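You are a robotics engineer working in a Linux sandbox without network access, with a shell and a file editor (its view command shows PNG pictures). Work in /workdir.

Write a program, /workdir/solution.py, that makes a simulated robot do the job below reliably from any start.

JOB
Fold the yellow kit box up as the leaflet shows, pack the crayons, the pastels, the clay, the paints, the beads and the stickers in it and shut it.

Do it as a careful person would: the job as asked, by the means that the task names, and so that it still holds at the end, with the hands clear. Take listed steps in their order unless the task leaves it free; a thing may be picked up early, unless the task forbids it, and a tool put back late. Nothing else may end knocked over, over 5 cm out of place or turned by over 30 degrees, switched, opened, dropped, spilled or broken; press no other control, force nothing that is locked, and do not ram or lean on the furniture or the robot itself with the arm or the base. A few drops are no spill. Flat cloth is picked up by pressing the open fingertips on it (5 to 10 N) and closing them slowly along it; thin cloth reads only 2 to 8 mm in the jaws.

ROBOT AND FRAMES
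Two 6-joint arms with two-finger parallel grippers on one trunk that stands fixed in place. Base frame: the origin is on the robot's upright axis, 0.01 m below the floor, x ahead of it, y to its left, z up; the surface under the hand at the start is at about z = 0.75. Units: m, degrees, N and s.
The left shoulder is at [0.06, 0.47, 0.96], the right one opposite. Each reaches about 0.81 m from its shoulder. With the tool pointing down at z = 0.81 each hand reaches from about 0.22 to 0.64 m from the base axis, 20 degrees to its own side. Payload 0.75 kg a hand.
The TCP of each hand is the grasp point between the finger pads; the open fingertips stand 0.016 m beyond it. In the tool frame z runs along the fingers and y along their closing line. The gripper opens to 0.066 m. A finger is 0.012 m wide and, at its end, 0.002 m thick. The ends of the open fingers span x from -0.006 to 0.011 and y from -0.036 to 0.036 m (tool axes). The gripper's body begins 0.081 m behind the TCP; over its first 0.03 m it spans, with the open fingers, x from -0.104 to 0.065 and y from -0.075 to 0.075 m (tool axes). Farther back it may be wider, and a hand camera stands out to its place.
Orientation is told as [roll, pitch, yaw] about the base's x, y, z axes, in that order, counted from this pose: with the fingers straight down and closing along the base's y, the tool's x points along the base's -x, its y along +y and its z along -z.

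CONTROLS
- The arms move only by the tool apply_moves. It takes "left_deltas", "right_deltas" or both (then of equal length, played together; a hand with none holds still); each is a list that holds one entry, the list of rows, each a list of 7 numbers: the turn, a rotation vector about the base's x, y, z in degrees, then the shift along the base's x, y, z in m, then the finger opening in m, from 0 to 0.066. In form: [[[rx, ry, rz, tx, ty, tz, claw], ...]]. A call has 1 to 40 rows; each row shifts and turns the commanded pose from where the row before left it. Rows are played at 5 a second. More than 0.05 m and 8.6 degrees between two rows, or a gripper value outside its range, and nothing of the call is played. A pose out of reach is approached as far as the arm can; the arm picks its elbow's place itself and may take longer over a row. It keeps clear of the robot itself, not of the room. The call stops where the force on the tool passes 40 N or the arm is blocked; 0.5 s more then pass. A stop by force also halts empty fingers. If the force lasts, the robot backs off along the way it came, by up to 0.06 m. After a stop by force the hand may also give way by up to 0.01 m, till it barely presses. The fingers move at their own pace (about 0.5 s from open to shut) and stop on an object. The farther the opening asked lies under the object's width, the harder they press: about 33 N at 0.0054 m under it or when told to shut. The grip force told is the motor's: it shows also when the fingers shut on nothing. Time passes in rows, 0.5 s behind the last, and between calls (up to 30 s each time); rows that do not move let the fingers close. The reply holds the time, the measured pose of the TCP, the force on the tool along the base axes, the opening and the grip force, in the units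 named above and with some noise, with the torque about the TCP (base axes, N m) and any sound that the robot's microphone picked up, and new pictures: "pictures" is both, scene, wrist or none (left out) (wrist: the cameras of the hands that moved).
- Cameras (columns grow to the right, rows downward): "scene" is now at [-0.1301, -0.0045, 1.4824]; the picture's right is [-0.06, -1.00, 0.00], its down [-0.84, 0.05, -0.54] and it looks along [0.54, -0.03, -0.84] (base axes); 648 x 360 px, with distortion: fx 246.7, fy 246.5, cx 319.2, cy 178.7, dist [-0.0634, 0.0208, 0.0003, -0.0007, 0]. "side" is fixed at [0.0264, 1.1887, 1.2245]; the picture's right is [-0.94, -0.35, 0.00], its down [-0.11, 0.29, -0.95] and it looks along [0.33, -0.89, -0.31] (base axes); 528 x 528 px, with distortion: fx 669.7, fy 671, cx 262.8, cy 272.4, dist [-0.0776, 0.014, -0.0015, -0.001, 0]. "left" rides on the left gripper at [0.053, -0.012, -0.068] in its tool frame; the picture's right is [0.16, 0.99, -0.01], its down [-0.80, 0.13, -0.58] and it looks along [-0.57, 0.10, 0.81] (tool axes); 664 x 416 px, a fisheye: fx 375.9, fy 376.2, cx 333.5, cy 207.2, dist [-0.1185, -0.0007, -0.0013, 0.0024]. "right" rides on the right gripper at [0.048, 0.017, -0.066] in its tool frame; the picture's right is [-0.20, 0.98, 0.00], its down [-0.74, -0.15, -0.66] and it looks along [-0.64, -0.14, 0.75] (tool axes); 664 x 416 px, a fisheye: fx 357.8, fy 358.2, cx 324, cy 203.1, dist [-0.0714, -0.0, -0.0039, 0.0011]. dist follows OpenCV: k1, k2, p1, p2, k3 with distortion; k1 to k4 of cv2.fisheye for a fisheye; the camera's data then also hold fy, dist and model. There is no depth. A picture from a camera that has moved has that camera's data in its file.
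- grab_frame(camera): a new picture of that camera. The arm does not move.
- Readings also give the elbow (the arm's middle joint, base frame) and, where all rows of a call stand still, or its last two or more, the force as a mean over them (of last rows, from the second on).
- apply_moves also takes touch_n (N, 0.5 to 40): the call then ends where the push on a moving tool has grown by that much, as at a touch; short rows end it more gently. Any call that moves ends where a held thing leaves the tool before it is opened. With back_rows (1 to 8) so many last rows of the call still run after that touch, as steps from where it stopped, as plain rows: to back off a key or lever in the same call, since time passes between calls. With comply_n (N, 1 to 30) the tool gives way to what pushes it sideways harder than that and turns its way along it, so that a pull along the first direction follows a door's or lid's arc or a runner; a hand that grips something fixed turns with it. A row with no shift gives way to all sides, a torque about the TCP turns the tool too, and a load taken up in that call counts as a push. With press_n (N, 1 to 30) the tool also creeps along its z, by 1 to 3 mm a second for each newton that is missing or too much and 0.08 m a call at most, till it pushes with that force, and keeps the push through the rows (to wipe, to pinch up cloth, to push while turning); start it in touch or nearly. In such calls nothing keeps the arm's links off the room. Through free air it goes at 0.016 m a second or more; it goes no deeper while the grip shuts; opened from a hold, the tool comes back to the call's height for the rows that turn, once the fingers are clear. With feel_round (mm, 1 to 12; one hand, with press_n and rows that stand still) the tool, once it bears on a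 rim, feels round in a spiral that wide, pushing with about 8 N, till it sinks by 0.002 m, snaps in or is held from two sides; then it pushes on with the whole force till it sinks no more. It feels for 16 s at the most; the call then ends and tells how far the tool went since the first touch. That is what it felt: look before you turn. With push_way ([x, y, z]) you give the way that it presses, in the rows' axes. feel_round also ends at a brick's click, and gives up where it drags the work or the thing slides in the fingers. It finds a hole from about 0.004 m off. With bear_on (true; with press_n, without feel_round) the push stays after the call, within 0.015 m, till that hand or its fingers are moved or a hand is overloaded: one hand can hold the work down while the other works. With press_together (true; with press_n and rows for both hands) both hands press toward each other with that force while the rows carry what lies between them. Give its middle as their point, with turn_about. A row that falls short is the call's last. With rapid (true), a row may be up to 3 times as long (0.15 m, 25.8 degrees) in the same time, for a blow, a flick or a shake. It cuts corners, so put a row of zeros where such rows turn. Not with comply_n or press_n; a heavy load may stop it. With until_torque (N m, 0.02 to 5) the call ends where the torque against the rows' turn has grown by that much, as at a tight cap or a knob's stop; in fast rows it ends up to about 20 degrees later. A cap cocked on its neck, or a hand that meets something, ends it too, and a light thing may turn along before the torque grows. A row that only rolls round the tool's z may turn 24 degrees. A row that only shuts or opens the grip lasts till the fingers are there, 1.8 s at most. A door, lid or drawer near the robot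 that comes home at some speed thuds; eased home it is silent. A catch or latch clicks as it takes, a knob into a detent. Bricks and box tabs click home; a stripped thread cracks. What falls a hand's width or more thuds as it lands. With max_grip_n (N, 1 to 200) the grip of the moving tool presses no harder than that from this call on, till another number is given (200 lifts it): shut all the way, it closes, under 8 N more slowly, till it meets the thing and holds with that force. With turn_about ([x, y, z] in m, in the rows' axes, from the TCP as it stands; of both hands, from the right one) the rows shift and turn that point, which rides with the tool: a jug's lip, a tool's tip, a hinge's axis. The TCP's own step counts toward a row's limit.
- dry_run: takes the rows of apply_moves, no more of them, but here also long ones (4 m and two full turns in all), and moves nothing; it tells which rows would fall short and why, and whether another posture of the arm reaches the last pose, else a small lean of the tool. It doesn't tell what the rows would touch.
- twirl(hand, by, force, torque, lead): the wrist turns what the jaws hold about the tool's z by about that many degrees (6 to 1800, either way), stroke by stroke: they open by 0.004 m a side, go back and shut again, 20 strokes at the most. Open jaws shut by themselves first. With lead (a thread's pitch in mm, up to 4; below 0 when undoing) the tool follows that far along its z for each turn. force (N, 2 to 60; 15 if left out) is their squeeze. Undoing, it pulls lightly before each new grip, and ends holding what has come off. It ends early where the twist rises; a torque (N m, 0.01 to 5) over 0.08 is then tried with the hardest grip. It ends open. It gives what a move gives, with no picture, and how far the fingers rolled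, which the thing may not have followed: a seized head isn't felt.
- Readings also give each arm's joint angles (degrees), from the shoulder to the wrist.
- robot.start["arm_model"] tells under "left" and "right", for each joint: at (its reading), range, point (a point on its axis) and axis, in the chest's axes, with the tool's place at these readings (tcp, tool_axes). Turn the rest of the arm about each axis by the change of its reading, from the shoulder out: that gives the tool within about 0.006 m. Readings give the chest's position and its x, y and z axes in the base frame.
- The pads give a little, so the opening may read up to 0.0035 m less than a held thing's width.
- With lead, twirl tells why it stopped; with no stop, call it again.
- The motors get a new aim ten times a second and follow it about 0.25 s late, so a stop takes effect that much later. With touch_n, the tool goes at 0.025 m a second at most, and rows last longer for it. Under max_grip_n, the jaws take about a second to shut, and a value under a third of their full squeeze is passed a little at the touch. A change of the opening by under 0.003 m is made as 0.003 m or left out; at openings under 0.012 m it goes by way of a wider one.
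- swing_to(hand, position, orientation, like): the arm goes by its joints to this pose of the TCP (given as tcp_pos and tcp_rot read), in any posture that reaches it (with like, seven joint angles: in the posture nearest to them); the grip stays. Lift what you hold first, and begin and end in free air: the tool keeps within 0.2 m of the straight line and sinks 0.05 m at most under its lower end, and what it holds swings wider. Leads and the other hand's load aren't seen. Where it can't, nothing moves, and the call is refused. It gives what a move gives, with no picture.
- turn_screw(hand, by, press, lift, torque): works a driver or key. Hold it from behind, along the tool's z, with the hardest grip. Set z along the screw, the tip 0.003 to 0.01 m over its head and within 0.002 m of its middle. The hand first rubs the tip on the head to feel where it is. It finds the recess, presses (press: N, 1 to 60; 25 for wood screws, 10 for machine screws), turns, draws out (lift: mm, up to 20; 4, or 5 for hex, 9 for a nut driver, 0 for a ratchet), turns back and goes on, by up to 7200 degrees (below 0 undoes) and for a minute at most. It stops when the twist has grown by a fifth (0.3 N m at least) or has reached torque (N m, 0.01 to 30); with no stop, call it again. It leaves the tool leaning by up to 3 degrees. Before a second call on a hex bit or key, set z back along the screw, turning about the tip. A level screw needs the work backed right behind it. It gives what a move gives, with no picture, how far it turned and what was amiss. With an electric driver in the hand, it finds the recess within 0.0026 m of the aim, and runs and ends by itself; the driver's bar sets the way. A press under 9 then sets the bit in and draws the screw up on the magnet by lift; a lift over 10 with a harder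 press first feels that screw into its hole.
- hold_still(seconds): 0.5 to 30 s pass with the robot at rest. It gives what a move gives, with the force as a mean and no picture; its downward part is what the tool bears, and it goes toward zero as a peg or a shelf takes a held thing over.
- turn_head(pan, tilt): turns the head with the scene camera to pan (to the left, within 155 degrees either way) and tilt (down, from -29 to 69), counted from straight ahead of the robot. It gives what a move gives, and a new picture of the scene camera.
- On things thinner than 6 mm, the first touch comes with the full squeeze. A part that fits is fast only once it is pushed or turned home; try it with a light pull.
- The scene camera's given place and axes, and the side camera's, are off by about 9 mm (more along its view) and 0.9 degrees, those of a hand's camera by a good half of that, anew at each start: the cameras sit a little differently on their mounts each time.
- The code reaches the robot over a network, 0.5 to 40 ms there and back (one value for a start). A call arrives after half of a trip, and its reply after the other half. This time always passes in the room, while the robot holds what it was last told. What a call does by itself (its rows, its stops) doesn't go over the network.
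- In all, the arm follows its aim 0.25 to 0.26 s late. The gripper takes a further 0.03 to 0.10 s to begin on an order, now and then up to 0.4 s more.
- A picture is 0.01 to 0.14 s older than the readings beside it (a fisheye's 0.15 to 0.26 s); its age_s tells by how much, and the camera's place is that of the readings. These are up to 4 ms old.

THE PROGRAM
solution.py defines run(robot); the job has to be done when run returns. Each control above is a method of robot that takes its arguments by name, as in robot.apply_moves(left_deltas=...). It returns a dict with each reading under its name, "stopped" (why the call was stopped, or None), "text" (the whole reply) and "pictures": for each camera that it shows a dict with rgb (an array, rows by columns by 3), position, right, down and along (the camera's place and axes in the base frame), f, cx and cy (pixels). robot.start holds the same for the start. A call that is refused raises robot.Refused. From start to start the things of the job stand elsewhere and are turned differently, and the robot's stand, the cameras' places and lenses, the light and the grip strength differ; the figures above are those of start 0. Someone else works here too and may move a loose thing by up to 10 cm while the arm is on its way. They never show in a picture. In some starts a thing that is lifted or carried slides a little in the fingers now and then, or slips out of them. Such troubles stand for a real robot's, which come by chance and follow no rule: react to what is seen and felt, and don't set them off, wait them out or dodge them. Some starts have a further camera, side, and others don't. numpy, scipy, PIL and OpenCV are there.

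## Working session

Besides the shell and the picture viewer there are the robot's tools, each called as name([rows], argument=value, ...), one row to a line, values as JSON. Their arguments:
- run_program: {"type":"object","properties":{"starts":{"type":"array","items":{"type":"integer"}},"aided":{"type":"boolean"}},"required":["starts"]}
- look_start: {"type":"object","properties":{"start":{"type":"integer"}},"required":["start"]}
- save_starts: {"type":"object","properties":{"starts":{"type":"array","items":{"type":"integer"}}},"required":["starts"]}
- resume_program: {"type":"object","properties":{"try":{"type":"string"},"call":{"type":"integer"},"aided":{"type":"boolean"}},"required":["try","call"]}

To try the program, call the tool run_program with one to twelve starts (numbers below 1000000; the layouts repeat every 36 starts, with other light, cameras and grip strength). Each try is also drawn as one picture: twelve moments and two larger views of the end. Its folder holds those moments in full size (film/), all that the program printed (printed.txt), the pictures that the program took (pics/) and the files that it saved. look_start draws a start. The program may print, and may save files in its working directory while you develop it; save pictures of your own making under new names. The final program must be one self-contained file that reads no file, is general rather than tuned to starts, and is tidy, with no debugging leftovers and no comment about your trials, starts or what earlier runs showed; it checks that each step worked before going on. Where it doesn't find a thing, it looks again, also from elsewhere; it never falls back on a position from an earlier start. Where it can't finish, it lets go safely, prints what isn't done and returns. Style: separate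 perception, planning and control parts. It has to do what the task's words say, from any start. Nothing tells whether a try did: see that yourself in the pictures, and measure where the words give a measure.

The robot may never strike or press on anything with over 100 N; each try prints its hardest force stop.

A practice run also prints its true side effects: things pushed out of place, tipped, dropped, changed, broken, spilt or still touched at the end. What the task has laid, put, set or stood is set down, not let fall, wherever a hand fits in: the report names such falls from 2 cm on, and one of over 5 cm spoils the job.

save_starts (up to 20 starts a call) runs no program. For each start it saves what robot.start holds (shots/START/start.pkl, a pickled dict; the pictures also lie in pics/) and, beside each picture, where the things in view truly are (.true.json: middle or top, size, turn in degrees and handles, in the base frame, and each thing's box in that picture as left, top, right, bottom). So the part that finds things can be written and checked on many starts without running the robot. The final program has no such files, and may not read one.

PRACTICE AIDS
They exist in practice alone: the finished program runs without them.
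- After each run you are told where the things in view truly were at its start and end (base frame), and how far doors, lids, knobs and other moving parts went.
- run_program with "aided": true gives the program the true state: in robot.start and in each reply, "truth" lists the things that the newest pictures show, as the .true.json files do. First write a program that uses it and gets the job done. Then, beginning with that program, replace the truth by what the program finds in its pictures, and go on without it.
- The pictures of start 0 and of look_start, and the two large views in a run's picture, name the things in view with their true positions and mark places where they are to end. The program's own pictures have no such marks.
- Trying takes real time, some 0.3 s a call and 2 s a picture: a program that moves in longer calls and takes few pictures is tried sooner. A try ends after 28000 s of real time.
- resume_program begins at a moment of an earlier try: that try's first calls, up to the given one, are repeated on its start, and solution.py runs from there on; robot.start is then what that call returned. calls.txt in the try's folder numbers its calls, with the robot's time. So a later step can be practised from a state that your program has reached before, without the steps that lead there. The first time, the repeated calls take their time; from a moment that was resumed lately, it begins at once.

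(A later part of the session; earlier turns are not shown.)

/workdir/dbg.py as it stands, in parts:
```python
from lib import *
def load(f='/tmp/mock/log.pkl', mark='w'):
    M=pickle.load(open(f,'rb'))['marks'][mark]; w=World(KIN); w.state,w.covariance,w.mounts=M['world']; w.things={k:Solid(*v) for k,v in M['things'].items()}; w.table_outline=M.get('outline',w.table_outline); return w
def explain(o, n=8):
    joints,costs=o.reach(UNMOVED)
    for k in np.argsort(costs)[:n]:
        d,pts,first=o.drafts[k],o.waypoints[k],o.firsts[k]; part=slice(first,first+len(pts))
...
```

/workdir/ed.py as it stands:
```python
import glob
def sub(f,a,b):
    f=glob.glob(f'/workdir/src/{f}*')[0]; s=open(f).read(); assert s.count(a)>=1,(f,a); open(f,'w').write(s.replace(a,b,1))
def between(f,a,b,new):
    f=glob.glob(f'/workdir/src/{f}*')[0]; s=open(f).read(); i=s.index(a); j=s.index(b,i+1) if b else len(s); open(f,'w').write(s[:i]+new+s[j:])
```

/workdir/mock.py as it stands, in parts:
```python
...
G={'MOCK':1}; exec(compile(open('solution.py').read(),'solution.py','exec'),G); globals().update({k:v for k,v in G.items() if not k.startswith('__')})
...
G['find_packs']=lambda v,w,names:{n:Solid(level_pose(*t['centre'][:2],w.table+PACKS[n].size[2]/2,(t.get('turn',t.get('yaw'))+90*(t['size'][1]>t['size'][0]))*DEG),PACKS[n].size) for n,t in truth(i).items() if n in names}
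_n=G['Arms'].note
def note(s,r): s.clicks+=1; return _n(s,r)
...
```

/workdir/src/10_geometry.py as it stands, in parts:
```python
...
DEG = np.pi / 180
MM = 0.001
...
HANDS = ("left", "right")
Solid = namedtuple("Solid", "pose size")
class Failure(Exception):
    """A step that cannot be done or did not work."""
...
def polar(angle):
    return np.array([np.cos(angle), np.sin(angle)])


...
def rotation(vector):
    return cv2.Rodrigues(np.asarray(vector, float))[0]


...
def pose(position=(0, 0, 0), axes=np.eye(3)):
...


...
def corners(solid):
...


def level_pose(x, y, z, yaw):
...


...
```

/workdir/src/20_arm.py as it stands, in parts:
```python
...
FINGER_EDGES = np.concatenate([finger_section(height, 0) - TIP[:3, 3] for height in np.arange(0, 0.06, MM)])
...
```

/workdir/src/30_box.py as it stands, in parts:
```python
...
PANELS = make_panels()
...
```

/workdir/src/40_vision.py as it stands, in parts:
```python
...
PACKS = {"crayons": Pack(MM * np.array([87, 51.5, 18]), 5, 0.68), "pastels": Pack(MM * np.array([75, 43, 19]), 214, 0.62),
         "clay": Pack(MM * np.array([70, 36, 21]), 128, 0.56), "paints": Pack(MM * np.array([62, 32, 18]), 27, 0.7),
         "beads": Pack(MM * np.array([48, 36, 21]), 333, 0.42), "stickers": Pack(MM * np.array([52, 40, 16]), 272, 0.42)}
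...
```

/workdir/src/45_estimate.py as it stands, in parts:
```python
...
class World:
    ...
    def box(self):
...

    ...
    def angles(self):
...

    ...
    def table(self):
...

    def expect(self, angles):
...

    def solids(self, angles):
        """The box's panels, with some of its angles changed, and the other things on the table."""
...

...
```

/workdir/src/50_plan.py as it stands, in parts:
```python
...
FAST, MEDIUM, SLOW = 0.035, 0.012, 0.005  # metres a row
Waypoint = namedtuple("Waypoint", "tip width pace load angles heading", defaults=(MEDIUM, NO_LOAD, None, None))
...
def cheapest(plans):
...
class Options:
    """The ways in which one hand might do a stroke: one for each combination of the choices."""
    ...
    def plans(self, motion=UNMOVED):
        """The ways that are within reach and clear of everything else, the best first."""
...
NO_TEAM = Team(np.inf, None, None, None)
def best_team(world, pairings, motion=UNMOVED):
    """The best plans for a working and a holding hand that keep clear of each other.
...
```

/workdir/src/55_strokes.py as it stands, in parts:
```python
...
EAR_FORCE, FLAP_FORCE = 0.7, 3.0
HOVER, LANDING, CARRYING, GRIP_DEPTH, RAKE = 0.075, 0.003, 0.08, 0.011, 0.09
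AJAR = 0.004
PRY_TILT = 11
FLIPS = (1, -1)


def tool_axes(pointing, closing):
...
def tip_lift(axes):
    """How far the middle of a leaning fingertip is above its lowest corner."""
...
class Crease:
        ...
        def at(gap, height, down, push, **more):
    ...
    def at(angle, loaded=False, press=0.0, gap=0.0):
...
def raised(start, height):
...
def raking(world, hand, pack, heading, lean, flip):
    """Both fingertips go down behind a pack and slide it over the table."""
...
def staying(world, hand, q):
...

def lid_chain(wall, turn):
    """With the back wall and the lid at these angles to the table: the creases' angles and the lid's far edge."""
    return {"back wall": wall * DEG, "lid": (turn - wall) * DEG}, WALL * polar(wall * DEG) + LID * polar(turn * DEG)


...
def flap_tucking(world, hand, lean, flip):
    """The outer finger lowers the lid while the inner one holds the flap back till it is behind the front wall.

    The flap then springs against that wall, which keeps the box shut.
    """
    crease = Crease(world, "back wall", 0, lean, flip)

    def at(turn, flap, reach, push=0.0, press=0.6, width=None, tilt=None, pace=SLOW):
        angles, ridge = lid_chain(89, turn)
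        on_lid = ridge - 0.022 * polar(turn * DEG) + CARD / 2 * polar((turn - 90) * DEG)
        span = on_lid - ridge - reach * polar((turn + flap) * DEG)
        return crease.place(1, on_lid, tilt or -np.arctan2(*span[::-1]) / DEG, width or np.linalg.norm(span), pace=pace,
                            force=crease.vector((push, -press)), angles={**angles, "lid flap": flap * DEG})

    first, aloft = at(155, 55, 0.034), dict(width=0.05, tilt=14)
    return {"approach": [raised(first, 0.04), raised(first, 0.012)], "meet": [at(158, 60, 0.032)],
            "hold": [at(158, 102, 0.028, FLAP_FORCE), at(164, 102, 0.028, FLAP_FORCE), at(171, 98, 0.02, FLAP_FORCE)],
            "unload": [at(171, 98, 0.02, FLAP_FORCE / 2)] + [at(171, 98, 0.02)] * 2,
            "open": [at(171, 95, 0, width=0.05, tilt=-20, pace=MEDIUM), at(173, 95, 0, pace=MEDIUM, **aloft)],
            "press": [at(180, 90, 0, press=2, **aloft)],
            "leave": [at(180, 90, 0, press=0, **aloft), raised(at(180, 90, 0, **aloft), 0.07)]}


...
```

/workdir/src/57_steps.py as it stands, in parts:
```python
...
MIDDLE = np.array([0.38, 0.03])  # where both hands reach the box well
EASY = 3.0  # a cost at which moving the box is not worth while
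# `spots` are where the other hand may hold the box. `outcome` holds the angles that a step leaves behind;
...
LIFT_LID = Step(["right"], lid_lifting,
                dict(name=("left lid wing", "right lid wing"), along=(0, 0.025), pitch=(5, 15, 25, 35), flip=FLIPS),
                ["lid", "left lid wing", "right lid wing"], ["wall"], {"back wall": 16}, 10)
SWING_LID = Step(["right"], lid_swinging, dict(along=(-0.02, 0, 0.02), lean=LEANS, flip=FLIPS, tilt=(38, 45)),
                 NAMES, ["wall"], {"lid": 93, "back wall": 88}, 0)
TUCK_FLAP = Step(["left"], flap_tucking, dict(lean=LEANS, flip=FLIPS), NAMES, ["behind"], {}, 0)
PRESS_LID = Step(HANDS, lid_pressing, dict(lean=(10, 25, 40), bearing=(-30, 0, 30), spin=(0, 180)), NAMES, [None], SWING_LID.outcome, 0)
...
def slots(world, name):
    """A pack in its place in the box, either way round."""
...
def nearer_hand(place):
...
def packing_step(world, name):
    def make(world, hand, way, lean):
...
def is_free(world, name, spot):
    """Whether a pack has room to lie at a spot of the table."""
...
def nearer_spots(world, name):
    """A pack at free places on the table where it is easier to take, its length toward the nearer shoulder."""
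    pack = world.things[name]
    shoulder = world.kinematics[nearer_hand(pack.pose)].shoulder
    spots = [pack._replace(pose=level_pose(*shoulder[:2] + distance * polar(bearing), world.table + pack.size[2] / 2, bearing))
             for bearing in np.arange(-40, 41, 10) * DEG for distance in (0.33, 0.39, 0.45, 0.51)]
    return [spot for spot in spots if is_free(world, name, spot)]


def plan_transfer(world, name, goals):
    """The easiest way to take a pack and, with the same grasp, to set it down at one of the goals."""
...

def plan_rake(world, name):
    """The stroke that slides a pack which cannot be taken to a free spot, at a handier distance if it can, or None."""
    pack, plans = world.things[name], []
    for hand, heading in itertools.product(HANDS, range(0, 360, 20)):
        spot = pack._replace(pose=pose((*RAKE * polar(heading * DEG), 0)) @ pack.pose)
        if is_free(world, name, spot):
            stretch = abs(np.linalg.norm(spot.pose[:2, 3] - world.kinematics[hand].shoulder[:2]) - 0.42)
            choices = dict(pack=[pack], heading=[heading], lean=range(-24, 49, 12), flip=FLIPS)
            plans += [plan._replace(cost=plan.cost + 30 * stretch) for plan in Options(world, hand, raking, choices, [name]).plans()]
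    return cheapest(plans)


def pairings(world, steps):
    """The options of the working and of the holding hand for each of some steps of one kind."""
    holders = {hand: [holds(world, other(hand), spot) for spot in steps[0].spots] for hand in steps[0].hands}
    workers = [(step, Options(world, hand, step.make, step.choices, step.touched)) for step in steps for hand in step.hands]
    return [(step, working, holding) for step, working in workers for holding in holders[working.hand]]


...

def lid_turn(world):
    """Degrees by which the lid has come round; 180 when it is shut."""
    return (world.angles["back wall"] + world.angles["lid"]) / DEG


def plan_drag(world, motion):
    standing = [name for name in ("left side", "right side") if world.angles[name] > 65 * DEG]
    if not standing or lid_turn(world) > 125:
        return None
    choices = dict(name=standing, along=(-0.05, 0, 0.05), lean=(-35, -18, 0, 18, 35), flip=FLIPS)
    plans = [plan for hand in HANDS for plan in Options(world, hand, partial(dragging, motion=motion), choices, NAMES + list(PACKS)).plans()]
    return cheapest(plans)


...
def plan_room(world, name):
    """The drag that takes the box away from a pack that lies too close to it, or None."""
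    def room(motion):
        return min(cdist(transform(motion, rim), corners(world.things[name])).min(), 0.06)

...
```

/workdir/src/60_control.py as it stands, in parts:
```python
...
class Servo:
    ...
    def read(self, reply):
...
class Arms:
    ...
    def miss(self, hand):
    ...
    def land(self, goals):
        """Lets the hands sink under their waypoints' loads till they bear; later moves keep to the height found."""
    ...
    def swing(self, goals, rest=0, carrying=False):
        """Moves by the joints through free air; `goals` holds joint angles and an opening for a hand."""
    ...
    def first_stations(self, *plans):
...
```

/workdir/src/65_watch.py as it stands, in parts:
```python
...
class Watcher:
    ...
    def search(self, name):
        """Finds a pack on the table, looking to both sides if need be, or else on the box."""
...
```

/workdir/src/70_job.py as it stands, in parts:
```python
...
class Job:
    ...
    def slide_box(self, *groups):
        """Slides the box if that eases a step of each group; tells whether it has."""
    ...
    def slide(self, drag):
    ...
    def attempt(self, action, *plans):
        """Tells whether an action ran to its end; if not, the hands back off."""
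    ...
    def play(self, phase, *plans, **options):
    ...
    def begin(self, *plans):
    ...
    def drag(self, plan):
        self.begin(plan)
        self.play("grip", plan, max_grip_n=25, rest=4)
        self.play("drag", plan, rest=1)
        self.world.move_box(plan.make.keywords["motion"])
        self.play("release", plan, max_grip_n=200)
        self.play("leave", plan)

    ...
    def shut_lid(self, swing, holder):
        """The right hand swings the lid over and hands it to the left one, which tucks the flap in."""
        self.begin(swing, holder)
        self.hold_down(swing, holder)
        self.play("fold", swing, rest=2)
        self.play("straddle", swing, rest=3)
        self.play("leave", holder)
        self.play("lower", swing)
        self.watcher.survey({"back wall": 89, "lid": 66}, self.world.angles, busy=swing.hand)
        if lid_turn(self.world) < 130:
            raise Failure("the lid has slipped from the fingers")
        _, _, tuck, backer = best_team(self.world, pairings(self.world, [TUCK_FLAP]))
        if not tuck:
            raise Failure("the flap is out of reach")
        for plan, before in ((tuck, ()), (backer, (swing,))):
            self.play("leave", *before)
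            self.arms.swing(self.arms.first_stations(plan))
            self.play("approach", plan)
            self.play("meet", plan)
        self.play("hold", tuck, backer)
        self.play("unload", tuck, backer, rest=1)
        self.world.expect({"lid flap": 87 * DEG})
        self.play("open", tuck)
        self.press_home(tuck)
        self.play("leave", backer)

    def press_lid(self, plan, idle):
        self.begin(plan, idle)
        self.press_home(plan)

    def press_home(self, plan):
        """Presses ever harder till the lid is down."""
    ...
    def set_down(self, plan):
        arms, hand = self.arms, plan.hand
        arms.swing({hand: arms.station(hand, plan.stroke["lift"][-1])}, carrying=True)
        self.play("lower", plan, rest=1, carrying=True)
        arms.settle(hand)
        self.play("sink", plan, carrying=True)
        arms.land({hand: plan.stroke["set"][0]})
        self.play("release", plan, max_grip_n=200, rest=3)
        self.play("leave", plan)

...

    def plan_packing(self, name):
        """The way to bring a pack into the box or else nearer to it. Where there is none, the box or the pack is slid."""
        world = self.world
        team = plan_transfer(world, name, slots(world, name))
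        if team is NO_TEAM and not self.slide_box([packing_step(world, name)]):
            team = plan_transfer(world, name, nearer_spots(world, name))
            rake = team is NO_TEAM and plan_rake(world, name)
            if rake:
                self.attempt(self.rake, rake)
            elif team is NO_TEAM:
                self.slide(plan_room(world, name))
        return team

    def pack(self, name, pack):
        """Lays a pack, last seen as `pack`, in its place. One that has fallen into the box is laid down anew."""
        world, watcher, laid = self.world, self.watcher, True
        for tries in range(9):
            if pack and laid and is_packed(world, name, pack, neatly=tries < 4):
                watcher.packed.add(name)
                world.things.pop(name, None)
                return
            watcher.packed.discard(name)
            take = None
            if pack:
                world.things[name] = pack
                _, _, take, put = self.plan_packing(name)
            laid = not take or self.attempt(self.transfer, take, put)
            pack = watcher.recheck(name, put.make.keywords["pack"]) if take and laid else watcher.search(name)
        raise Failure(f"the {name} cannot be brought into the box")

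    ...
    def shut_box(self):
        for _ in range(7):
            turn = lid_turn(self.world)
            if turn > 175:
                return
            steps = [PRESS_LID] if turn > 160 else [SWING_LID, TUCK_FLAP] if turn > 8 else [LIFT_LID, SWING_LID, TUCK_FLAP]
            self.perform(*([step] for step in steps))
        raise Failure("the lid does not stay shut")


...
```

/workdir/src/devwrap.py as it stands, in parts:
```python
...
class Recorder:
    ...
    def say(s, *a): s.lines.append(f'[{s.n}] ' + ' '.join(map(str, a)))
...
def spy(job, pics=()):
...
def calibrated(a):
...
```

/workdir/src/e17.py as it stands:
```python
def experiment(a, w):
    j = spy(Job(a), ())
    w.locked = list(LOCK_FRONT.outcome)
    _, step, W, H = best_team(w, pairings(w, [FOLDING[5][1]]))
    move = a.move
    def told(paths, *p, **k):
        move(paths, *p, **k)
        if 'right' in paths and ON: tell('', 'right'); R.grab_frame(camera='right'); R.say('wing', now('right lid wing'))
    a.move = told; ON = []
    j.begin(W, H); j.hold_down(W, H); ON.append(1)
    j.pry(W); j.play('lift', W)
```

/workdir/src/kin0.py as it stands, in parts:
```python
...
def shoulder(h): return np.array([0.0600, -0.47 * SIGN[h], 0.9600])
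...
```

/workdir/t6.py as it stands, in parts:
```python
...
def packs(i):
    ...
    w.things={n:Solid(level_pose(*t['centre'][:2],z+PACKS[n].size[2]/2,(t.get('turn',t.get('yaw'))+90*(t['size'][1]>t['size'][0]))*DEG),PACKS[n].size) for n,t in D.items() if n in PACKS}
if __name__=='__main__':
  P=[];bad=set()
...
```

```bash
cd /workdir && python3 - <<'E'
from ed import *
sub('55','''    first, aloft = at(155, 55, 0.034), dict(width=0.05, tilt=14)
    return {"approach": [raised(first, 0.04), raised(first, 0.012)], "meet": [at(158, 60, 0.032)],
            "hold": [at(158, 102, 0.028, FLAP_FORCE), at(164, 102, 0.028, FLAP_FORCE), at(171, 98, 0.02, FLAP_FORCE)],
''','''    start = min(lid_turn(world), 163) if lid_turn(world) > LID_OVER else 158
    first, aloft = at(start - 3, 55, 0.034), dict(width=0.05, tilt=14)
    return {"approach": [raised(first, 0.04), raised(first, 0.012)], "meet": [at(start, 60, 0.032)],
            "hold": [at(max(start, 158), 110, 0.028, FLAP_FORCE), at(166, 108, 0.028, FLAP_FORCE), at(171, 100, 0.02, FLAP_FORCE)],
''')
sub('55','PRY_TILT = 11\n','PRY_TILT = 11\nLID_OVER = 135  # degrees of turn from which on the lid is over the box\n')
between('57','def lid_turn(','def plan_drag(','')
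sub('55','def lid_chain(','''def lid_turn(world):
    """Degrees by which the lid has come round; 180 when it is shut."""
    return (world.angles["back wall"] + world.angles["lid"]) / DEG


def lid_chain(''')
sub('57','NAMES, ["behind"], {}, 0)','NAMES, ["behind"], SWING_LID.outcome, 0)')
between('70','        if lid_turn(self.world) < 130:','    def press_lid(','''        if lid_turn(self.world) < LID_OVER:
            raise Failure("the lid has slipped from the fingers")
        _, _, tuck, backer = best_team(self.world, pairings(self.world, [TUCK_FLAP]))
        if not tuck:
            raise Failure("the flap is out of reach")
        self.tuck_flap(tuck, backer, swing)

    def tuck_flap(self, tuck, backer, *relieved):
        """Lowers the lid with its flap held back, and farther back if it lands on the front wall."""
        arms = self.arms
        for plan, before in ((tuck, ()), (backer, relieved)):
            self.play("leave", *before)
            arms.swing(arms.first_stations(plan))
            self.play("approach", plan)
            self.play("meet", plan)
        for _ in range(3):
            self.play("hold", tuck, backer)
            if arms.miss(tuck.hand)[2] < 6 * MM:
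                break
            arms.offsets[tuck.hand] = arms.offsets[tuck.hand] + 6 * MM * self.world.box[:3, 1]
        else:
            raise Failure("the flap does not go in")
        arms.offsets[tuck.hand] = 0 * Z
        self.play("unload", tuck, backer, rest=1)
        self.world.expect({"lid flap": 87 * DEG})
        self.play("open", tuck)
        self.press_home(tuck)
        self.play("leave", backer)

''')
sub('70','''            steps = [PRESS_LID] if turn > 160 else [SWING_LID, TUCK_FLAP] if turn > 8 else [LIFT_LID, SWING_LID, TUCK_FLAP]
''','''            steps = [PRESS_LID] if turn > 171 else [LIFT_LID, SWING_LID, TUCK_FLAP][np.searchsorted((8, LID_OVER), turn):]
''')
E
cat mockall.sh; python3 build.py e7.py && time sh mockall.sh 32 14 20 22 2 5 4 13
```

```text
# mockall.sh starts...
for i in "$@"; do echo $i; done | xargs -P2 -I{} sh -c 'echo {} $(python3 mock.py {} 2>&1 | tail -2 | tr "\n" " " | cut -c1-200) drags $(grep -c "plan dragging" /tmp/mock{}/say.txt) moves $(grep -c "plan handling" /tmp/mock{}/say.txt) fails $(grep -c FAILED /tmp/mock{}/say.txt)'
32 [626] Traceback run:2506 experiment:2564 pack_box:2417 pack:2403 Failure('the clay cannot be brought into the box') time 1263 calls 541 pics 85 drags 4 moves 1 fails 0
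14 [720] Traceback run:2506 experiment:2564 pack_box:2417 pack:2403 Failure('the pastels cannot be brought into the box') time 1345 calls 621 pics 99 drags 5 moves 3 fails 0
20 [743] Traceback run:2506 experiment:2564 pack_box:2417 pack:2403 Failure('the paints cannot be brought into the box') time 1416 calls 640 pics 103 drags 4 moves 4 fails 0
22 [708] Traceback run:2506 experiment:2564 pack_box:2417 pack:2403 Failure('the paints cannot be brought into the box') time 1388 calls 611 pics 97 drags 7 moves 2 fails 0
2 ok time 1610 calls 667 pics 116 drags 6 moves 6 fails 0
5 ok time 1658 calls 669 pics 116 drags 6 moves 6 fails 0
4 [718] Traceback run:2506 experiment:2564 pack_box:2417 pack:2403 Failure('the pastels cannot be brought into the box') time 1352 calls 619 pics 99 drags 5 moves 3 fails 0
13 [825] Traceback run:2506 experiment:2564 pack_box:2417 pack:2403 Failure('the paints cannot be brought into the box') time 1580 calls 710 pics 115 drags 7 moves 5 fails 0
real	6m54.802s
user	13m23.373s
sys	0m2.710s
```

```bash
cd /workdir && for s in 32 14 20 22 4 13; do grep -m1 "plan raking" /tmp/mock$s/say.txt; grep "plan front_rai\|plan flap_fold" /tmp/mock$s/say.txt | awk '{printf "%s:%s ", $3, $5}'; echo; done
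python3 - <<'E'
s=open('mock.py').read()
s=s.replace("_n=G['Arms'].note","""MOVED={}; _f=G['find_packs']; G['find_packs']=lambda v,w,names:{n:MOVED.get(n,p) for n,p in _f(v,w,names).items()}
_r=G['Job'].rake
def rake(s,p):
    _r(s,p); k=p.make.keywords; n=[n for n,t in s.world.things.items() if t is k['pack']][0]; MOVED[n]=k['pack']._replace(pose=pose((*RAKE*polar(k['heading']*DEG),0))@k['pack'].pose)
G['Job'].rake=rake
_n=G['Arms'].note""")
open('mock.py','w').write(s)
E
time sh mockall.sh 32 14 20 22
```

```text
[455] plan raking l 7.96 [200, 48, -1]
flap_fold:0.23 flap_fold:0.39 front_rai:1.44 flap_fold:0.04 flap_fold:1.43 flap_fold:0.50 
[549] plan raking r 3.75 [200, 24, -1]
flap_fold:0.51 flap_fold:0.23 front_rai:1.84 flap_fold:0.05 flap_fold:0.21 flap_fold:0.88 
[572] plan raking r 6.58 [220, 48, -1]
flap_fold:0.12 flap_fold:0.53 front_rai:1.38 flap_fold:0.21 flap_fold:0.33 flap_fold:0.51 
[537] plan raking l 6.69 [20, 36, 1]
flap_fold:0.10 flap_fold:2.35 front_rai:1.46 flap_fold:0.08 flap_fold:0.91 flap_fold:0.35 
[547] plan raking r 3.48 [200, 24, -1]
flap_fold:0.25 flap_fold:0.18 front_rai:1.41 flap_fold:0.25 flap_fold:0.22 flap_fold:0.64 
[654] plan raking r 4.67 [200, 36, -1]
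flap_fold:0.71 flap_fold:0.23 front_rai:2.18 flap_fold:0.07 flap_fold:0.45 flap_fold:1.14 
32 ok time 1657 calls 660 pics 116 drags 4 moves 6 fails 0
14 [739] Traceback run:2506 experiment:2564 pack_box:2417 pack:2403 Failure('the beads cannot be brought into the box') time 1437 calls 627 pics 112 drags 5 moves 5 fails 0
20 ok time 1596 calls 659 pics 115 drags 4 moves 6 fails 0
22 ok time 1793 calls 725 pics 126 drags 8 moves 6 fails 0
real	3m33.403s
user	6m37.184s
sys	0m1.127s
```

```bash
cd /workdir && tail -22 /tmp/mock14/say.txt | cut -c1-100; cat > top.py <<'E'
# top view of the last logged state
from dbg import *
def last(f):
    P=pickle.load(open(f,'rb')); w=load(f,list(P['marks'])[-1]); e=P['log'][-1]; w.state=e['state']; w.things={k:Solid(*v) for k,v in e['things'].items()}; return w
def top(w):
    im=np.full((700,1300,3),255,np.uint8); px=lambda P:np.round(np.c_[650-P[:,1]*1000,850-P[:,0]*1000]).astype(np.int32)
    cv2.polylines(im,[px(w.table_outline)],True,(200,200,0))
    for n,s in w.solids({}).items(): cv2.polylines(im,[cv2.convexHull(px(corners(s)))],True,(0,0,0)); n in PANELS or cv2.putText(im,n,tuple(px(s.pose[None,:3,3])[0]),0,.5,(0,0,255))
    cv2.imwrite('v/m.png',cv2.resize(im,None,fx=.7,fy=.7,interpolation=cv2.INTER_AREA))
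if __name__=='__main__': top(last(sys.argv[1]))
E
python3 top.py /tmp/mock14/log.pkl
```

```text
[510] pack stickers True True
[510] plan handling l 0.10 [12, 1]
[538] pack stickers True True
[549] pack pastels True True
[549] plan raking r 3.75 [200, 24, -1]
[568] pack pastels True True
[568] plan handling r 0.06 [0, -1]
[596] pack pastels True True
[601] pack paints True True
[601] plan handling r 0.21 [12, 1]
[629] pack paints True True
[640] pack beads True True
[651] pack beads True True
[662] pack beads True True
[673] pack beads True True
[684] pack beads True True
[695] pack beads True True
[706] pack beads True True
[717] pack beads True True
[728] pack beads True True
[739] pack beads True True
[739] Traceback run:2506 experiment:2564 pack_box:2417 pack:2403 Failure('the beads cannot be brough
```

View /workdir/v/m.png

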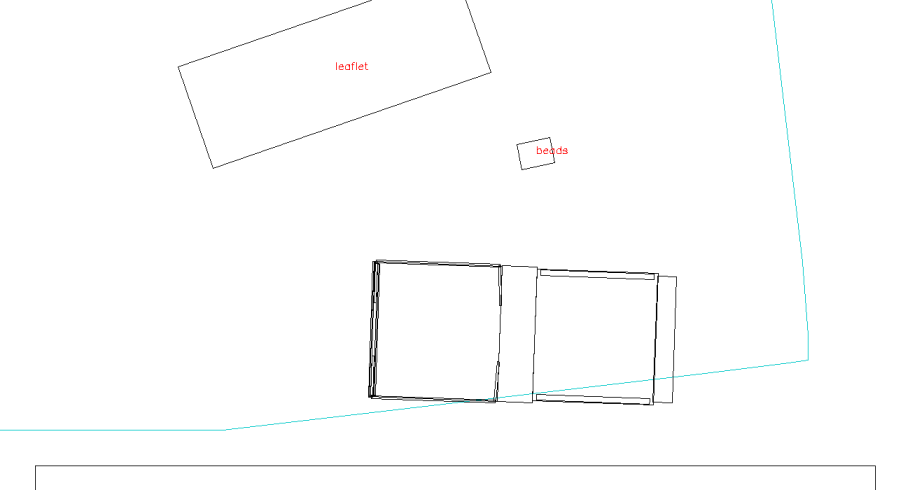

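```bash
cd /workdir && python3 - <<'E'
from ed import *
between('55','def raking(','def staying(','''def raking(world, hand, pack, heading, lean, flip):
    """Both fingertips go down behind a pack and slide it over the table."""
    turn, body = rotation(Z * heading * DEG), corners(pack) - pack.pose[:3, 3]

    def at(travel, lean):
        axes, ahead = turn @ rotation(Y * lean * DEG) @ tool_axes(-Z, flip * Y), turn[:, 0]
        height = 0.005 + tip_lift(axes) - pack.size[2] / 2
        fingers = FINGER_EDGES @ axes.T + height * Z
        behind = np.min(body @ ahead) - np.max(fingers[fingers[:, 2] < pack.size[2] / 2] @ ahead)
        return Waypoint(pose(pack.pose[:3, 3] + (behind + travel) * ahead + height * Z, axes), 0.024)

    first, last = at(-0.008, lean), at(RAKE - 0.006, lean / 2)
    return {"approach": [raised(first, CARRYING), raised(first, 0.025)], "rake": [first, at(RAKE, lean / 2)],
            "leave": [last, raised(last, CARRYING)]}


''')
E
cat > /tmp/x.py <<'E'
import sys; sys.path.insert(0,'/workdir')
from top import *
w=last('/tmp/mock14/log.pkl'); p=plan_rake(w,'beads'); print(p and (p.cost,list(p.make.keywords.values())[1:]))
import t6
w=t6.w
# coverage: random packs anywhere someone might put them
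rng=np.random.default_rng(0); t6.packs(0); w.table_outline=np.array([[.2,-.7,0],[1,-.7,0],[1,.7,0],[.2,.7,0]])
for k in range(70):
    x,y=rng.choice([rng.uniform(.23,.3),rng.uniform(.58,.78)]),rng.uniform(-.6,.6); n=rng.choice(list(PACKS)); p=Solid(level_pose(x,y,w.table+PACKS[n].size[2]/2,rng.uniform(0,3.14)),PACKS[n].size); w.things={n:p}
    c=min([pl.cost for h in HANDS for pl in Options(w,h,handling,dict(pack=[p],lean=(-36,-24,-12,0,12,24,36),flip=FLIPS),[n]).plans()],default=np.inf)
    if c==np.inf: r=plan_rake(w,n); print('%.2f %.2f r %.2f'%(x,y,np.hypot(x-.06,abs(y)-.47)),r and (round(r.cost,1),list(r.make.keywords.values())[1:]),end=' | ')
E
python3 /tmp/x.py
```

```text
None
0.70 0.05 r 0.77 None | 0.24 -0.24 r 0.29 (np.float64(3.5), [0, 24, -1]) | 0.23 0.18 r 0.34 None | 0.78 0.22 r 0.76 None | 0.66 0.27 r 0.63 (np.float64(5.0), [180, 36, -1]) | 0.62 0.10 r 0.67 None | 0.72 -0.46 r 0.66 (np.float64(7.7), [200, 48, -1]) | 0.77 0.44 r 0.71 None | 0.67 0.07 r 0.72 None | 0.69 0.07 r 0.75 None | 0.74 0.55 r 0.69 None | 0.59 -0.10 r 0.64 (np.float64(5.5), [220, 36, -1]) | 0.77 0.44 r 0.71 None | 0.78 -0.38 r 0.72 None | 0.66 0.07 r 0.72 None | 0.62 -0.01 r 0.72 None | 0.65 0.34 r 0.60 (np.float64(3.3), [180, 24, -1]) | 0.76 0.25 r 0.73 None | 0.69 -0.11 r 0.72 None | 0.73 -0.03 r 0.80 None | 0.66 -0.07 r 0.72 None | 0.23 0.18 r 0.34 None | 
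```

```bash
cd /workdir && python3 - <<'E'
from ed import *
s=open('src/55_strokes.py').read(); open('rake_behind.txt','w').write(s[s.index('def raking('):s.index('def staying(')])
between('55','def raking(','def staying(','''def raking(world, hand, pack, heading, lean, flip):
    """The fingertips press on a pack and slide it over the table."""
    turn = rotation(Z * heading * DEG)

    def at(share, pull=0.0):
        axes = turn @ rotation(Y * lean * (1 - share / 2) * DEG) @ tool_axes(-Z, flip * Y)
        point = pack.pose[:3, 3] + turn @ (share * RAKE, 0, pack.size[2] / 2 + tip_lift(axes))
        return Waypoint(pose(point, axes), 0.014, SLOW, np.r_[turn @ (pull, 0, -6), 0, 0, 0])

    return {"approach": [raised(at(0), 0.06), raised(at(0), 0.012)], "land": [at(0)],
            "rake": [at(0.1, 3), at(0.9, 3), at(1)], "leave": [raised(at(1), 0), raised(at(1), 0.06)]}


''')
sub('70','''        self.begin(plan)
        self.play("rake", plan)''','''        self.begin(plan)
        self.arms.land({plan.hand: plan.stroke["land"][0]})
        self.play("rake", plan)''')
sub('57','lean=range(-24, 49, 12)','lean=range(-24, 61, 12)')
open('src/e18.py','w').write('''def experiment(a, w):
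    j = spy(Job(a), ('rake',))
    calibrated(a)
    names = sorted([n for n in PACKS if n in w.things], key=lambda n: -abs(np.linalg.norm(w.things[n].pose[:2, 3] - w.kinematics[nearer_hand(w.things[n].pose)].shoulder[:2]) - .42))
    for n in names[:3]:
        w.things[n] = p = j.watcher.search(n); r = plan_rake(w, n)
        if r: j.attempt(j.rake, r); q = j.watcher.search(n); R.say('moved', (q.pose[:3, 3] - p.pose[:3, 3]) / MM)
''')
E
python3 /tmp/x.py; python3 build.py e18.py; python3 mock.py 50
```

```text
(np.float64(5.644169398295611), [220, 36, -1])
0.70 0.05 r 0.77 None | 0.24 -0.24 r 0.29 None | 0.23 0.18 r 0.34 None | 0.78 0.22 r 0.76 None | 0.66 0.27 r 0.63 (np.float64(4.0), [160, 24, -1]) | 0.62 0.10 r 0.67 (np.float64(5.6), [140, 36, -1]) | 0.72 -0.46 r 0.66 (np.float64(5.2), [180, 36, -1]) | 0.77 0.44 r 0.71 (np.float64(7.8), [180, 48, -1]) | 0.67 0.07 r 0.72 (np.float64(8.2), [140, 48, -1]) | 0.69 0.07 r 0.75 None | 0.74 0.55 r 0.69 (np.float64(6.4), [180, 36, -1]) | 0.59 -0.10 r 0.64 (np.float64(4.5), [220, 24, -1]) | 0.77 0.44 r 0.71 (np.float64(7.6), [180, 48, -1]) | 0.78 -0.38 r 0.72 (np.float64(8.2), [180, 48, -1]) | 0.66 0.07 r 0.72 (np.float64(7.9), [140, 48, -1]) | 0.62 -0.01 r 0.72 (np.float64(8.1), [220, 48, -1]) | 0.65 0.34 r 0.60 (np.float64(3.0), [160, 24, -1]) | 0.76 0.25 r 0.73 (np.float64(8.5), [160, 48, -1]) | 0.69 -0.11 r 0.72 (np.float64(8.2), [200, 48, -1]) | 0.73 -0.03 r 0.80 None | 0.66 -0.07 r 0.72 (np.float64(7.9), [220, 48, -1]) | 0.23 0.18 r 0.34 None | ok time 217 calls 79 pics 35
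```

```bash
cd /workdir && python3 - <<'E'
from ed import *
sub('55','raised(at(0), 0.012)], "land": [at(0)],','raised(at(0), 0.012)], "set": [at(0)],')
sub('70','''plan.stroke["land"][0]})
        self.play("rake"''','''plan.stroke["set"][0]})
        self.play("rake"''')
sub('57','lean=range(-24, 61, 12)','lean=range(-22, 56, 11)')
E
python3 /tmp/x.py | sed 's/np.float64//g'; python3 build.py e18.py; python3 mock.py 58; cat /tmp/mock58/say.txt | grep plan
```

```text
((5.666156972954044), [220, 33, -1])
0.70 0.05 r 0.77 None | 0.24 -0.24 r 0.29 ((1.4), [40, 22, 1]) | 0.23 0.18 r 0.34 ((0.3), [320, 11, 1]) | 0.78 0.22 r 0.76 None | 0.66 0.27 r 0.63 ((4.0), [160, 22, -1]) | 0.62 0.10 r 0.67 ((5.7), [140, 33, -1]) | 0.72 -0.46 r 0.66 ((5.2), [180, 33, -1]) | 0.77 0.44 r 0.71 ((7.6), [180, 44, -1]) | 0.67 0.07 r 0.72 ((8.3), [140, 44, -1]) | 0.69 0.07 r 0.75 None | 0.74 0.55 r 0.69 ((6.5), [200, 44, -1]) | 0.59 -0.10 r 0.64 ((4.5), [220, 33, -1]) | 0.77 0.44 r 0.71 ((7.3), [180, 44, -1]) | 0.78 -0.38 r 0.72 ((8.4), [180, 44, -1]) | 0.66 0.07 r 0.72 ((7.9), [140, 44, -1]) | 0.62 -0.01 r 0.72 ((8.1), [220, 44, -1]) | 0.65 0.34 r 0.60 ((2.9), [160, 22, -1]) | 0.76 0.25 r 0.73 ((8.9), [180, 55, -1]) | 0.69 -0.11 r 0.72 ((8.3), [200, 44, 1]) | 0.73 -0.03 r 0.80 None | 0.66 -0.07 r 0.72 ((7.8), [220, 44, -1]) | 0.23 0.18 r 0.34 ((0.3), [340, 11, 1]) | ok time 256 calls 93 pics 39
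[47] plan raking l 4.66 [20, 33, 1]
[79] plan raking l 4.24 [0, 33, 1]
[111] plan raking r 0.12 [160, 0, -1]
```

run_program(starts=[50,58], aided=true)

```text
start 50: the program ran to its end; ended at 185 s after 83 calls; force stops 0; side effects: none; picture: runs/068_start50/film.png
truly, at the start (base frame, m): yellow kit box middle [0.443, 0.137, 0.734], turned 178.0 degrees; crayons middle [0.318, 0.474, 0.741], turned -138.0 degrees; yellow kit box inside top [0.443, 0.135, 0.736], turned 178.0 degrees; pastels middle [0.654, -0.35, 0.742], turned 104.0 degrees; clay middle [0.455, 0.42, 0.743], turned -113.0 degrees; paints middle [0.438, -0.362, 0.742], turned -131.0 degrees; beads middle [0.631, -0.115, 0.743], turned -78.0 degrees; stickers middle [0.552, 0.46, 0.741], turned -88.0 degrees; yellow kit box right lid wing middle [0.326, -0.092, 0.734], turned to 0.0 degrees (shut 90.0, open 0.0); yellow kit box right back ear middle [0.319, 0.024, 0.734], turned to 0.0 degrees (shut 90.0, open 0.0); yellow kit box inner wall middle [0.448, 0.31, 0.734], turned to 0.0 degrees (shut 90.0, open 0.0); yellow kit box wall top middle [0.447, 0.282, 0.734], turned to -0.0 degrees (shut 90.0, open 0.0); yellow kit box front wall middle [0.446, 0.253, 0.734], turned to -0.0 degrees (shut 90.0, open 0.0); yellow kit box lid middle [0.437, -0.092, 0.734], turned to 0.0 degrees (shut 90.0, open 0.0); yellow kit box right front ear middle [0.325, 0.257, 0.734], turned to -0.0 degrees (shut 90.0, open 0.0); yellow kit box back wall middle [0.44, 0.02, 0.734], turned to -0.0 degrees (shut 90.0, open 0.0)
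truly, at the end (base frame, m): yellow kit box middle [0.443, 0.137, 0.734], turned 178.0 degrees; crayons middle [0.4, 0.501, 0.741], turned -138.0 degrees; yellow kit box inside top [0.443, 0.135, 0.736], turned 178.0 degrees; pastels middle [0.571, -0.378, 0.742], turned 104.0 degrees; clay middle [0.455, 0.42, 0.743], turned -113.0 degrees; paints middle [0.438, -0.362, 0.742], turned -131.0 degrees; beads middle [0.631, -0.115, 0.743], turned -78.0 degrees; stickers middle [0.552, 0.46, 0.741], turned -88.0 degrees; yellow kit box inner wall middle [0.448, 0.31, 0.734], turned to 0.0 degrees (shut 90.0, open 0.0); yellow kit box wall top middle [0.447, 0.282, 0.734], turned to -0.0 degrees (shut 90.0, open 0.0); yellow kit box front wall middle [0.446, 0.253, 0.734], turned to -0.0 degrees (shut 90.0, open 0.0); yellow kit box right front ear middle [0.325, 0.257, 0.734], turned to -0.0 degrees (shut 90.0, open 0.0); yellow kit box left front ear middle [0.568, 0.251, 0.734], turned to -0.0 degrees (shut 90.0, open 0.0); yellow kit box lid flap middle [0.434, -0.199, 0.734], turned to 0.0 degrees (shut 90.0, open 0.0); yellow kit box lid middle [0.437, -0.092, 0.734], turned to 0.0 degrees (shut 90.0, open 0.0); yellow kit box left lid wing middle [0.549, -0.098, 0.734], turned to 0.0 degrees (shut 90.0, open 0.0)
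truly, parts that move: yellow kit box right lid wing turns from 90 (shut) to 0 (open) degrees: 0 at the start, 0 to 0 on the way, 0 at the end; yellow kit box right back ear turns from 90 (shut) to 0 (open) degrees: 0 at the start, 0 to 0 on the way, 0 at the end; yellow kit box inner wall turns from 90 (shut) to 0 (open) degrees: 0 at the start, 0 to 0 on the way, 0 at the end; yellow kit box wall top turns from 90 (shut) to 0 (open) degrees: -0 at the start, -0 to -0 on the way, -0 at the end; yellow kit box front wall turns from 90 (shut) to 0 (open) degrees: -0 at the start, -0 to -0 on the way, -0 at the end; yellow kit box lid turns from 90 (shut) to 0 (open) degrees: 0 at the start, 0 to 0 on the way, 0 at the end; yellow kit box right front ear turns from 90 (shut) to 0 (open) degrees: -0 at the start, -0 to -0 on the way, -0 at the end; yellow kit box back wall turns from 90 (shut) to 0 (open) degrees: -0 at the start, -0 to -0 on the way, -0 at the end

start 58: the program ran to its end; ended at 232 s after 101 calls; force stops 0; side effects: none; picture: runs/068_start58/film.png
truly, at the start (base frame, m): yellow kit box middle [0.364, 0.208, 0.736], turned -179.0 degrees; crayons middle [0.417, 0.517, 0.743], turned 122.0 degrees; yellow kit box inside top [0.364, 0.207, 0.738], turned -179.0 degrees; pastels middle [0.438, -0.211, 0.744], turned 129.0 degrees; clay middle [0.269, 0.457, 0.745], turned 68.0 degrees; paints middle [0.242, 0.55, 0.744], turned 112.0 degrees; beads middle [0.388, -0.304, 0.745], turned -6.0 degrees; stickers middle [0.543, -0.378, 0.743], turned 26.0 degrees; yellow kit box inner wall middle [0.362, 0.381, 0.736], turned to 0.0 degrees (shut 90.0, open 0.0); yellow kit box wall top middle [0.363, 0.353, 0.736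], turned to -0.0 degrees (shut 90.0, open 0.0); yellow kit box front wall middle [0.363, 0.325, 0.736], turned to -0.0 degrees (shut 90.0, open 0.0); yellow kit box left front ear middle [0.484, 0.327, 0.736], turned to -0.0 degrees (shut 90.0, open 0.0); yellow kit box right front ear middle [0.241, 0.324, 0.736], turned to -0.0 degrees (shut 90.0, open 0.0); yellow kit box left side middle [0.486, 0.21, 0.736], turned to 0.0 degrees (shut 90.0, open 0.0); yellow kit box right lid wing middle [0.256, -0.025, 0.736], turned to 0.0 degrees (shut 90.0, open 0.0); yellow kit box lid middle [0.367, -0.02, 0.736], turned to 0.0 degrees (shut 90.0, open 0.0)
truly, at the end (base frame, m): yellow kit box middle [0.364, 0.208, 0.736], turned -179.0 degrees; crayons middle [0.417, 0.517, 0.743], turned 122.0 degrees; yellow kit box inside top [0.364, 0.207, 0.738], turned -179.0 degrees; pastels middle [0.438, -0.211, 0.744], turned 129.0 degrees; clay middle [0.354, 0.458, 0.745], turned 68.0 degrees; paints middle [0.322, 0.579, 0.744], turned 112.0 degrees; beads middle [0.388, -0.304, 0.745], turned -6.0 degrees; stickers middle [0.464, -0.35, 0.743], turned 26.0 degrees; yellow kit box lid flap middle [0.368, -0.127, 0.736], turned to 0.0 degrees (shut 90.0, open 0.0); yellow kit box left front ear middle [0.484, 0.327, 0.736], turned to -0.0 degrees (shut 90.0, open 0.0); yellow kit box wall top middle [0.363, 0.353, 0.736], turned to -0.0 degrees (shut 90.0, open 0.0); yellow kit box inner wall middle [0.362, 0.381, 0.736], turned to 0.0 degrees (shut 90.0, open 0.0); yellow kit box front wall middle [0.363, 0.325, 0.736], turned to -0.0 degrees (shut 90.0, open 0.0); yellow kit box left lid wing middle [0.479, -0.022, 0.736], turned to 0.0 degrees (shut 90.0, open 0.0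); yellow kit box left side middle [0.486, 0.21, 0.736], turned to 0.0 degrees (shut 90.0, open 0.0); yellow kit box lid middle [0.367, -0.02, 0.736], turned to 0.0 degrees (shut 90.0, open 0.0)
truly, parts that move: yellow kit box inner wall turns from 90 (shut) to 0 (open) degrees: 0 at the start, 0 to 0 on the way, 0 at the end; yellow kit box wall top turns from 90 (shut) to 0 (open) degrees: -0 at the start, -0 to -0 on the way, -0 at the end; yellow kit box front wall turns from 90 (shut) to 0 (open) degrees: -0 at the start, -0 to -0 on the way, -0 at the end; yellow kit box left front ear turns from 90 (shut) to 0 (open) degrees: -0 at the start, -0 to -0 on the way, -0 at the end; yellow kit box right front ear turns from 90 (shut) to 0 (open) degrees: -0 at the start, -0 to -0 on the way, -0 at the end; yellow kit box left side turns from 90 (shut) to 0 (open) degrees: 0 at the start, 0 to 0 on the way, 0 at the end; yellow kit box right lid wing turns from 90 (shut) to 0 (open) degrees: 0 at the start, 0 to 0 on the way, 0 at the end; yellow kit box lid turns from 90 (shut) to 0 (open) degrees: 0 at the start, 0 to 0 on the way, 0 at the end
```

```bash
cd /workdir && python3 - <<'E'
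from ed import *
between('57','def plan_rake(','def pairings(','''def plan_rake(world, name):
    """The stroke that slides a pack which cannot be taken to a free spot at a handy distance, or None."""
    pack, plans = world.things[name], []
    for hand, heading in itertools.product(HANDS, range(0, 360, 20)):
        spot = pack._replace(pose=pose((*RAKE * polar(heading * DEG), 0)) @ pack.pose)
        before, after = (abs(np.linalg.norm(each.pose[:2, 3] - world.kinematics[hand].shoulder[:2]) - HANDY) for each in (pack, spot))
        if after < max(before - 0.03, 0.12) and is_free(world, name, spot):
            choices = dict(pack=[pack], heading=[heading], lean=range(-22, 56, 11), flip=FLIPS)
            plans += [plan._replace(cost=plan.cost + 30 * after) for plan in Options(world, hand, raking, choices, [name]).plans()]
    return cheapest(plans)


''')
sub('57','EASY = 3.0','HANDY = 0.42  # the distance from its shoulder at which a hand takes things best\nEASY = 3.0')
sub('57','for distance in (0.33, 0.39, 0.45, 0.51)]','for distance in HANDY + np.linspace(-0.09, 0.09, 4)]')
sub('57','corners(world.things[name])).min(), 0.06)','corners(world.things[name])).min(), RAKE + 0.03)')
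between('70','    def plan_packing(','    def pack(','''    def plan_packing(self, name):
        """The way to bring a pack into the box. Where there is none, the box or the pack is to be moved first."""
        world = self.world
        team = plan_transfer(world, name, slots(world, name))
        if team is not NO_TEAM or self.slide_box([packing_step(world, name)]):
            return team
        rake = plan_rake(world, name)
        if rake:
            self.attempt(self.rake, rake)
            return NO_TEAM
        team = plan_transfer(world, name, nearer_spots(world, name))
        if team is NO_TEAM:
            self.slide(plan_room(world, name))
        return team

''')
E
python3 build.py e7.py && time sh mockall.sh 14 4 13 26 21 35
```

```text
14 ok time 1627 calls 682 pics 120 drags 5 moves 6 fails 1
4 ok time 1648 calls 686 pics 119 drags 6 moves 6 fails 0
13 ok time 1718 calls 700 pics 123 drags 7 moves 6 fails 0
26 ok time 1678 calls 674 pics 117 drags 5 moves 6 fails 0
21 ok time 1691 calls 705 pics 126 drags 5 moves 6 fails 0
35 ok time 1656 calls 703 pics 122 drags 6 moves 6 fails 0
real	5m40.238s
user	10m39.034s
sys	0m1.714s
```

```bash
cd /workdir && grep -B2 -A3 FAILED /tmp/mock14/say.txt | cut -c1-150
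```

```text
[794] hold l at [  5.5 -46.4  75.6] miss [ 5.5 10.5  7.8] push [ 0.7 -0.8 -3. ] F [ 1 -1  0] w 28
[795] hold TRUE 
[795] FAILED the flap does not go in
[802] agreeing [999]
[802] seen l=93 bw=88
[802] == mark l t 1627.2999999999997
```

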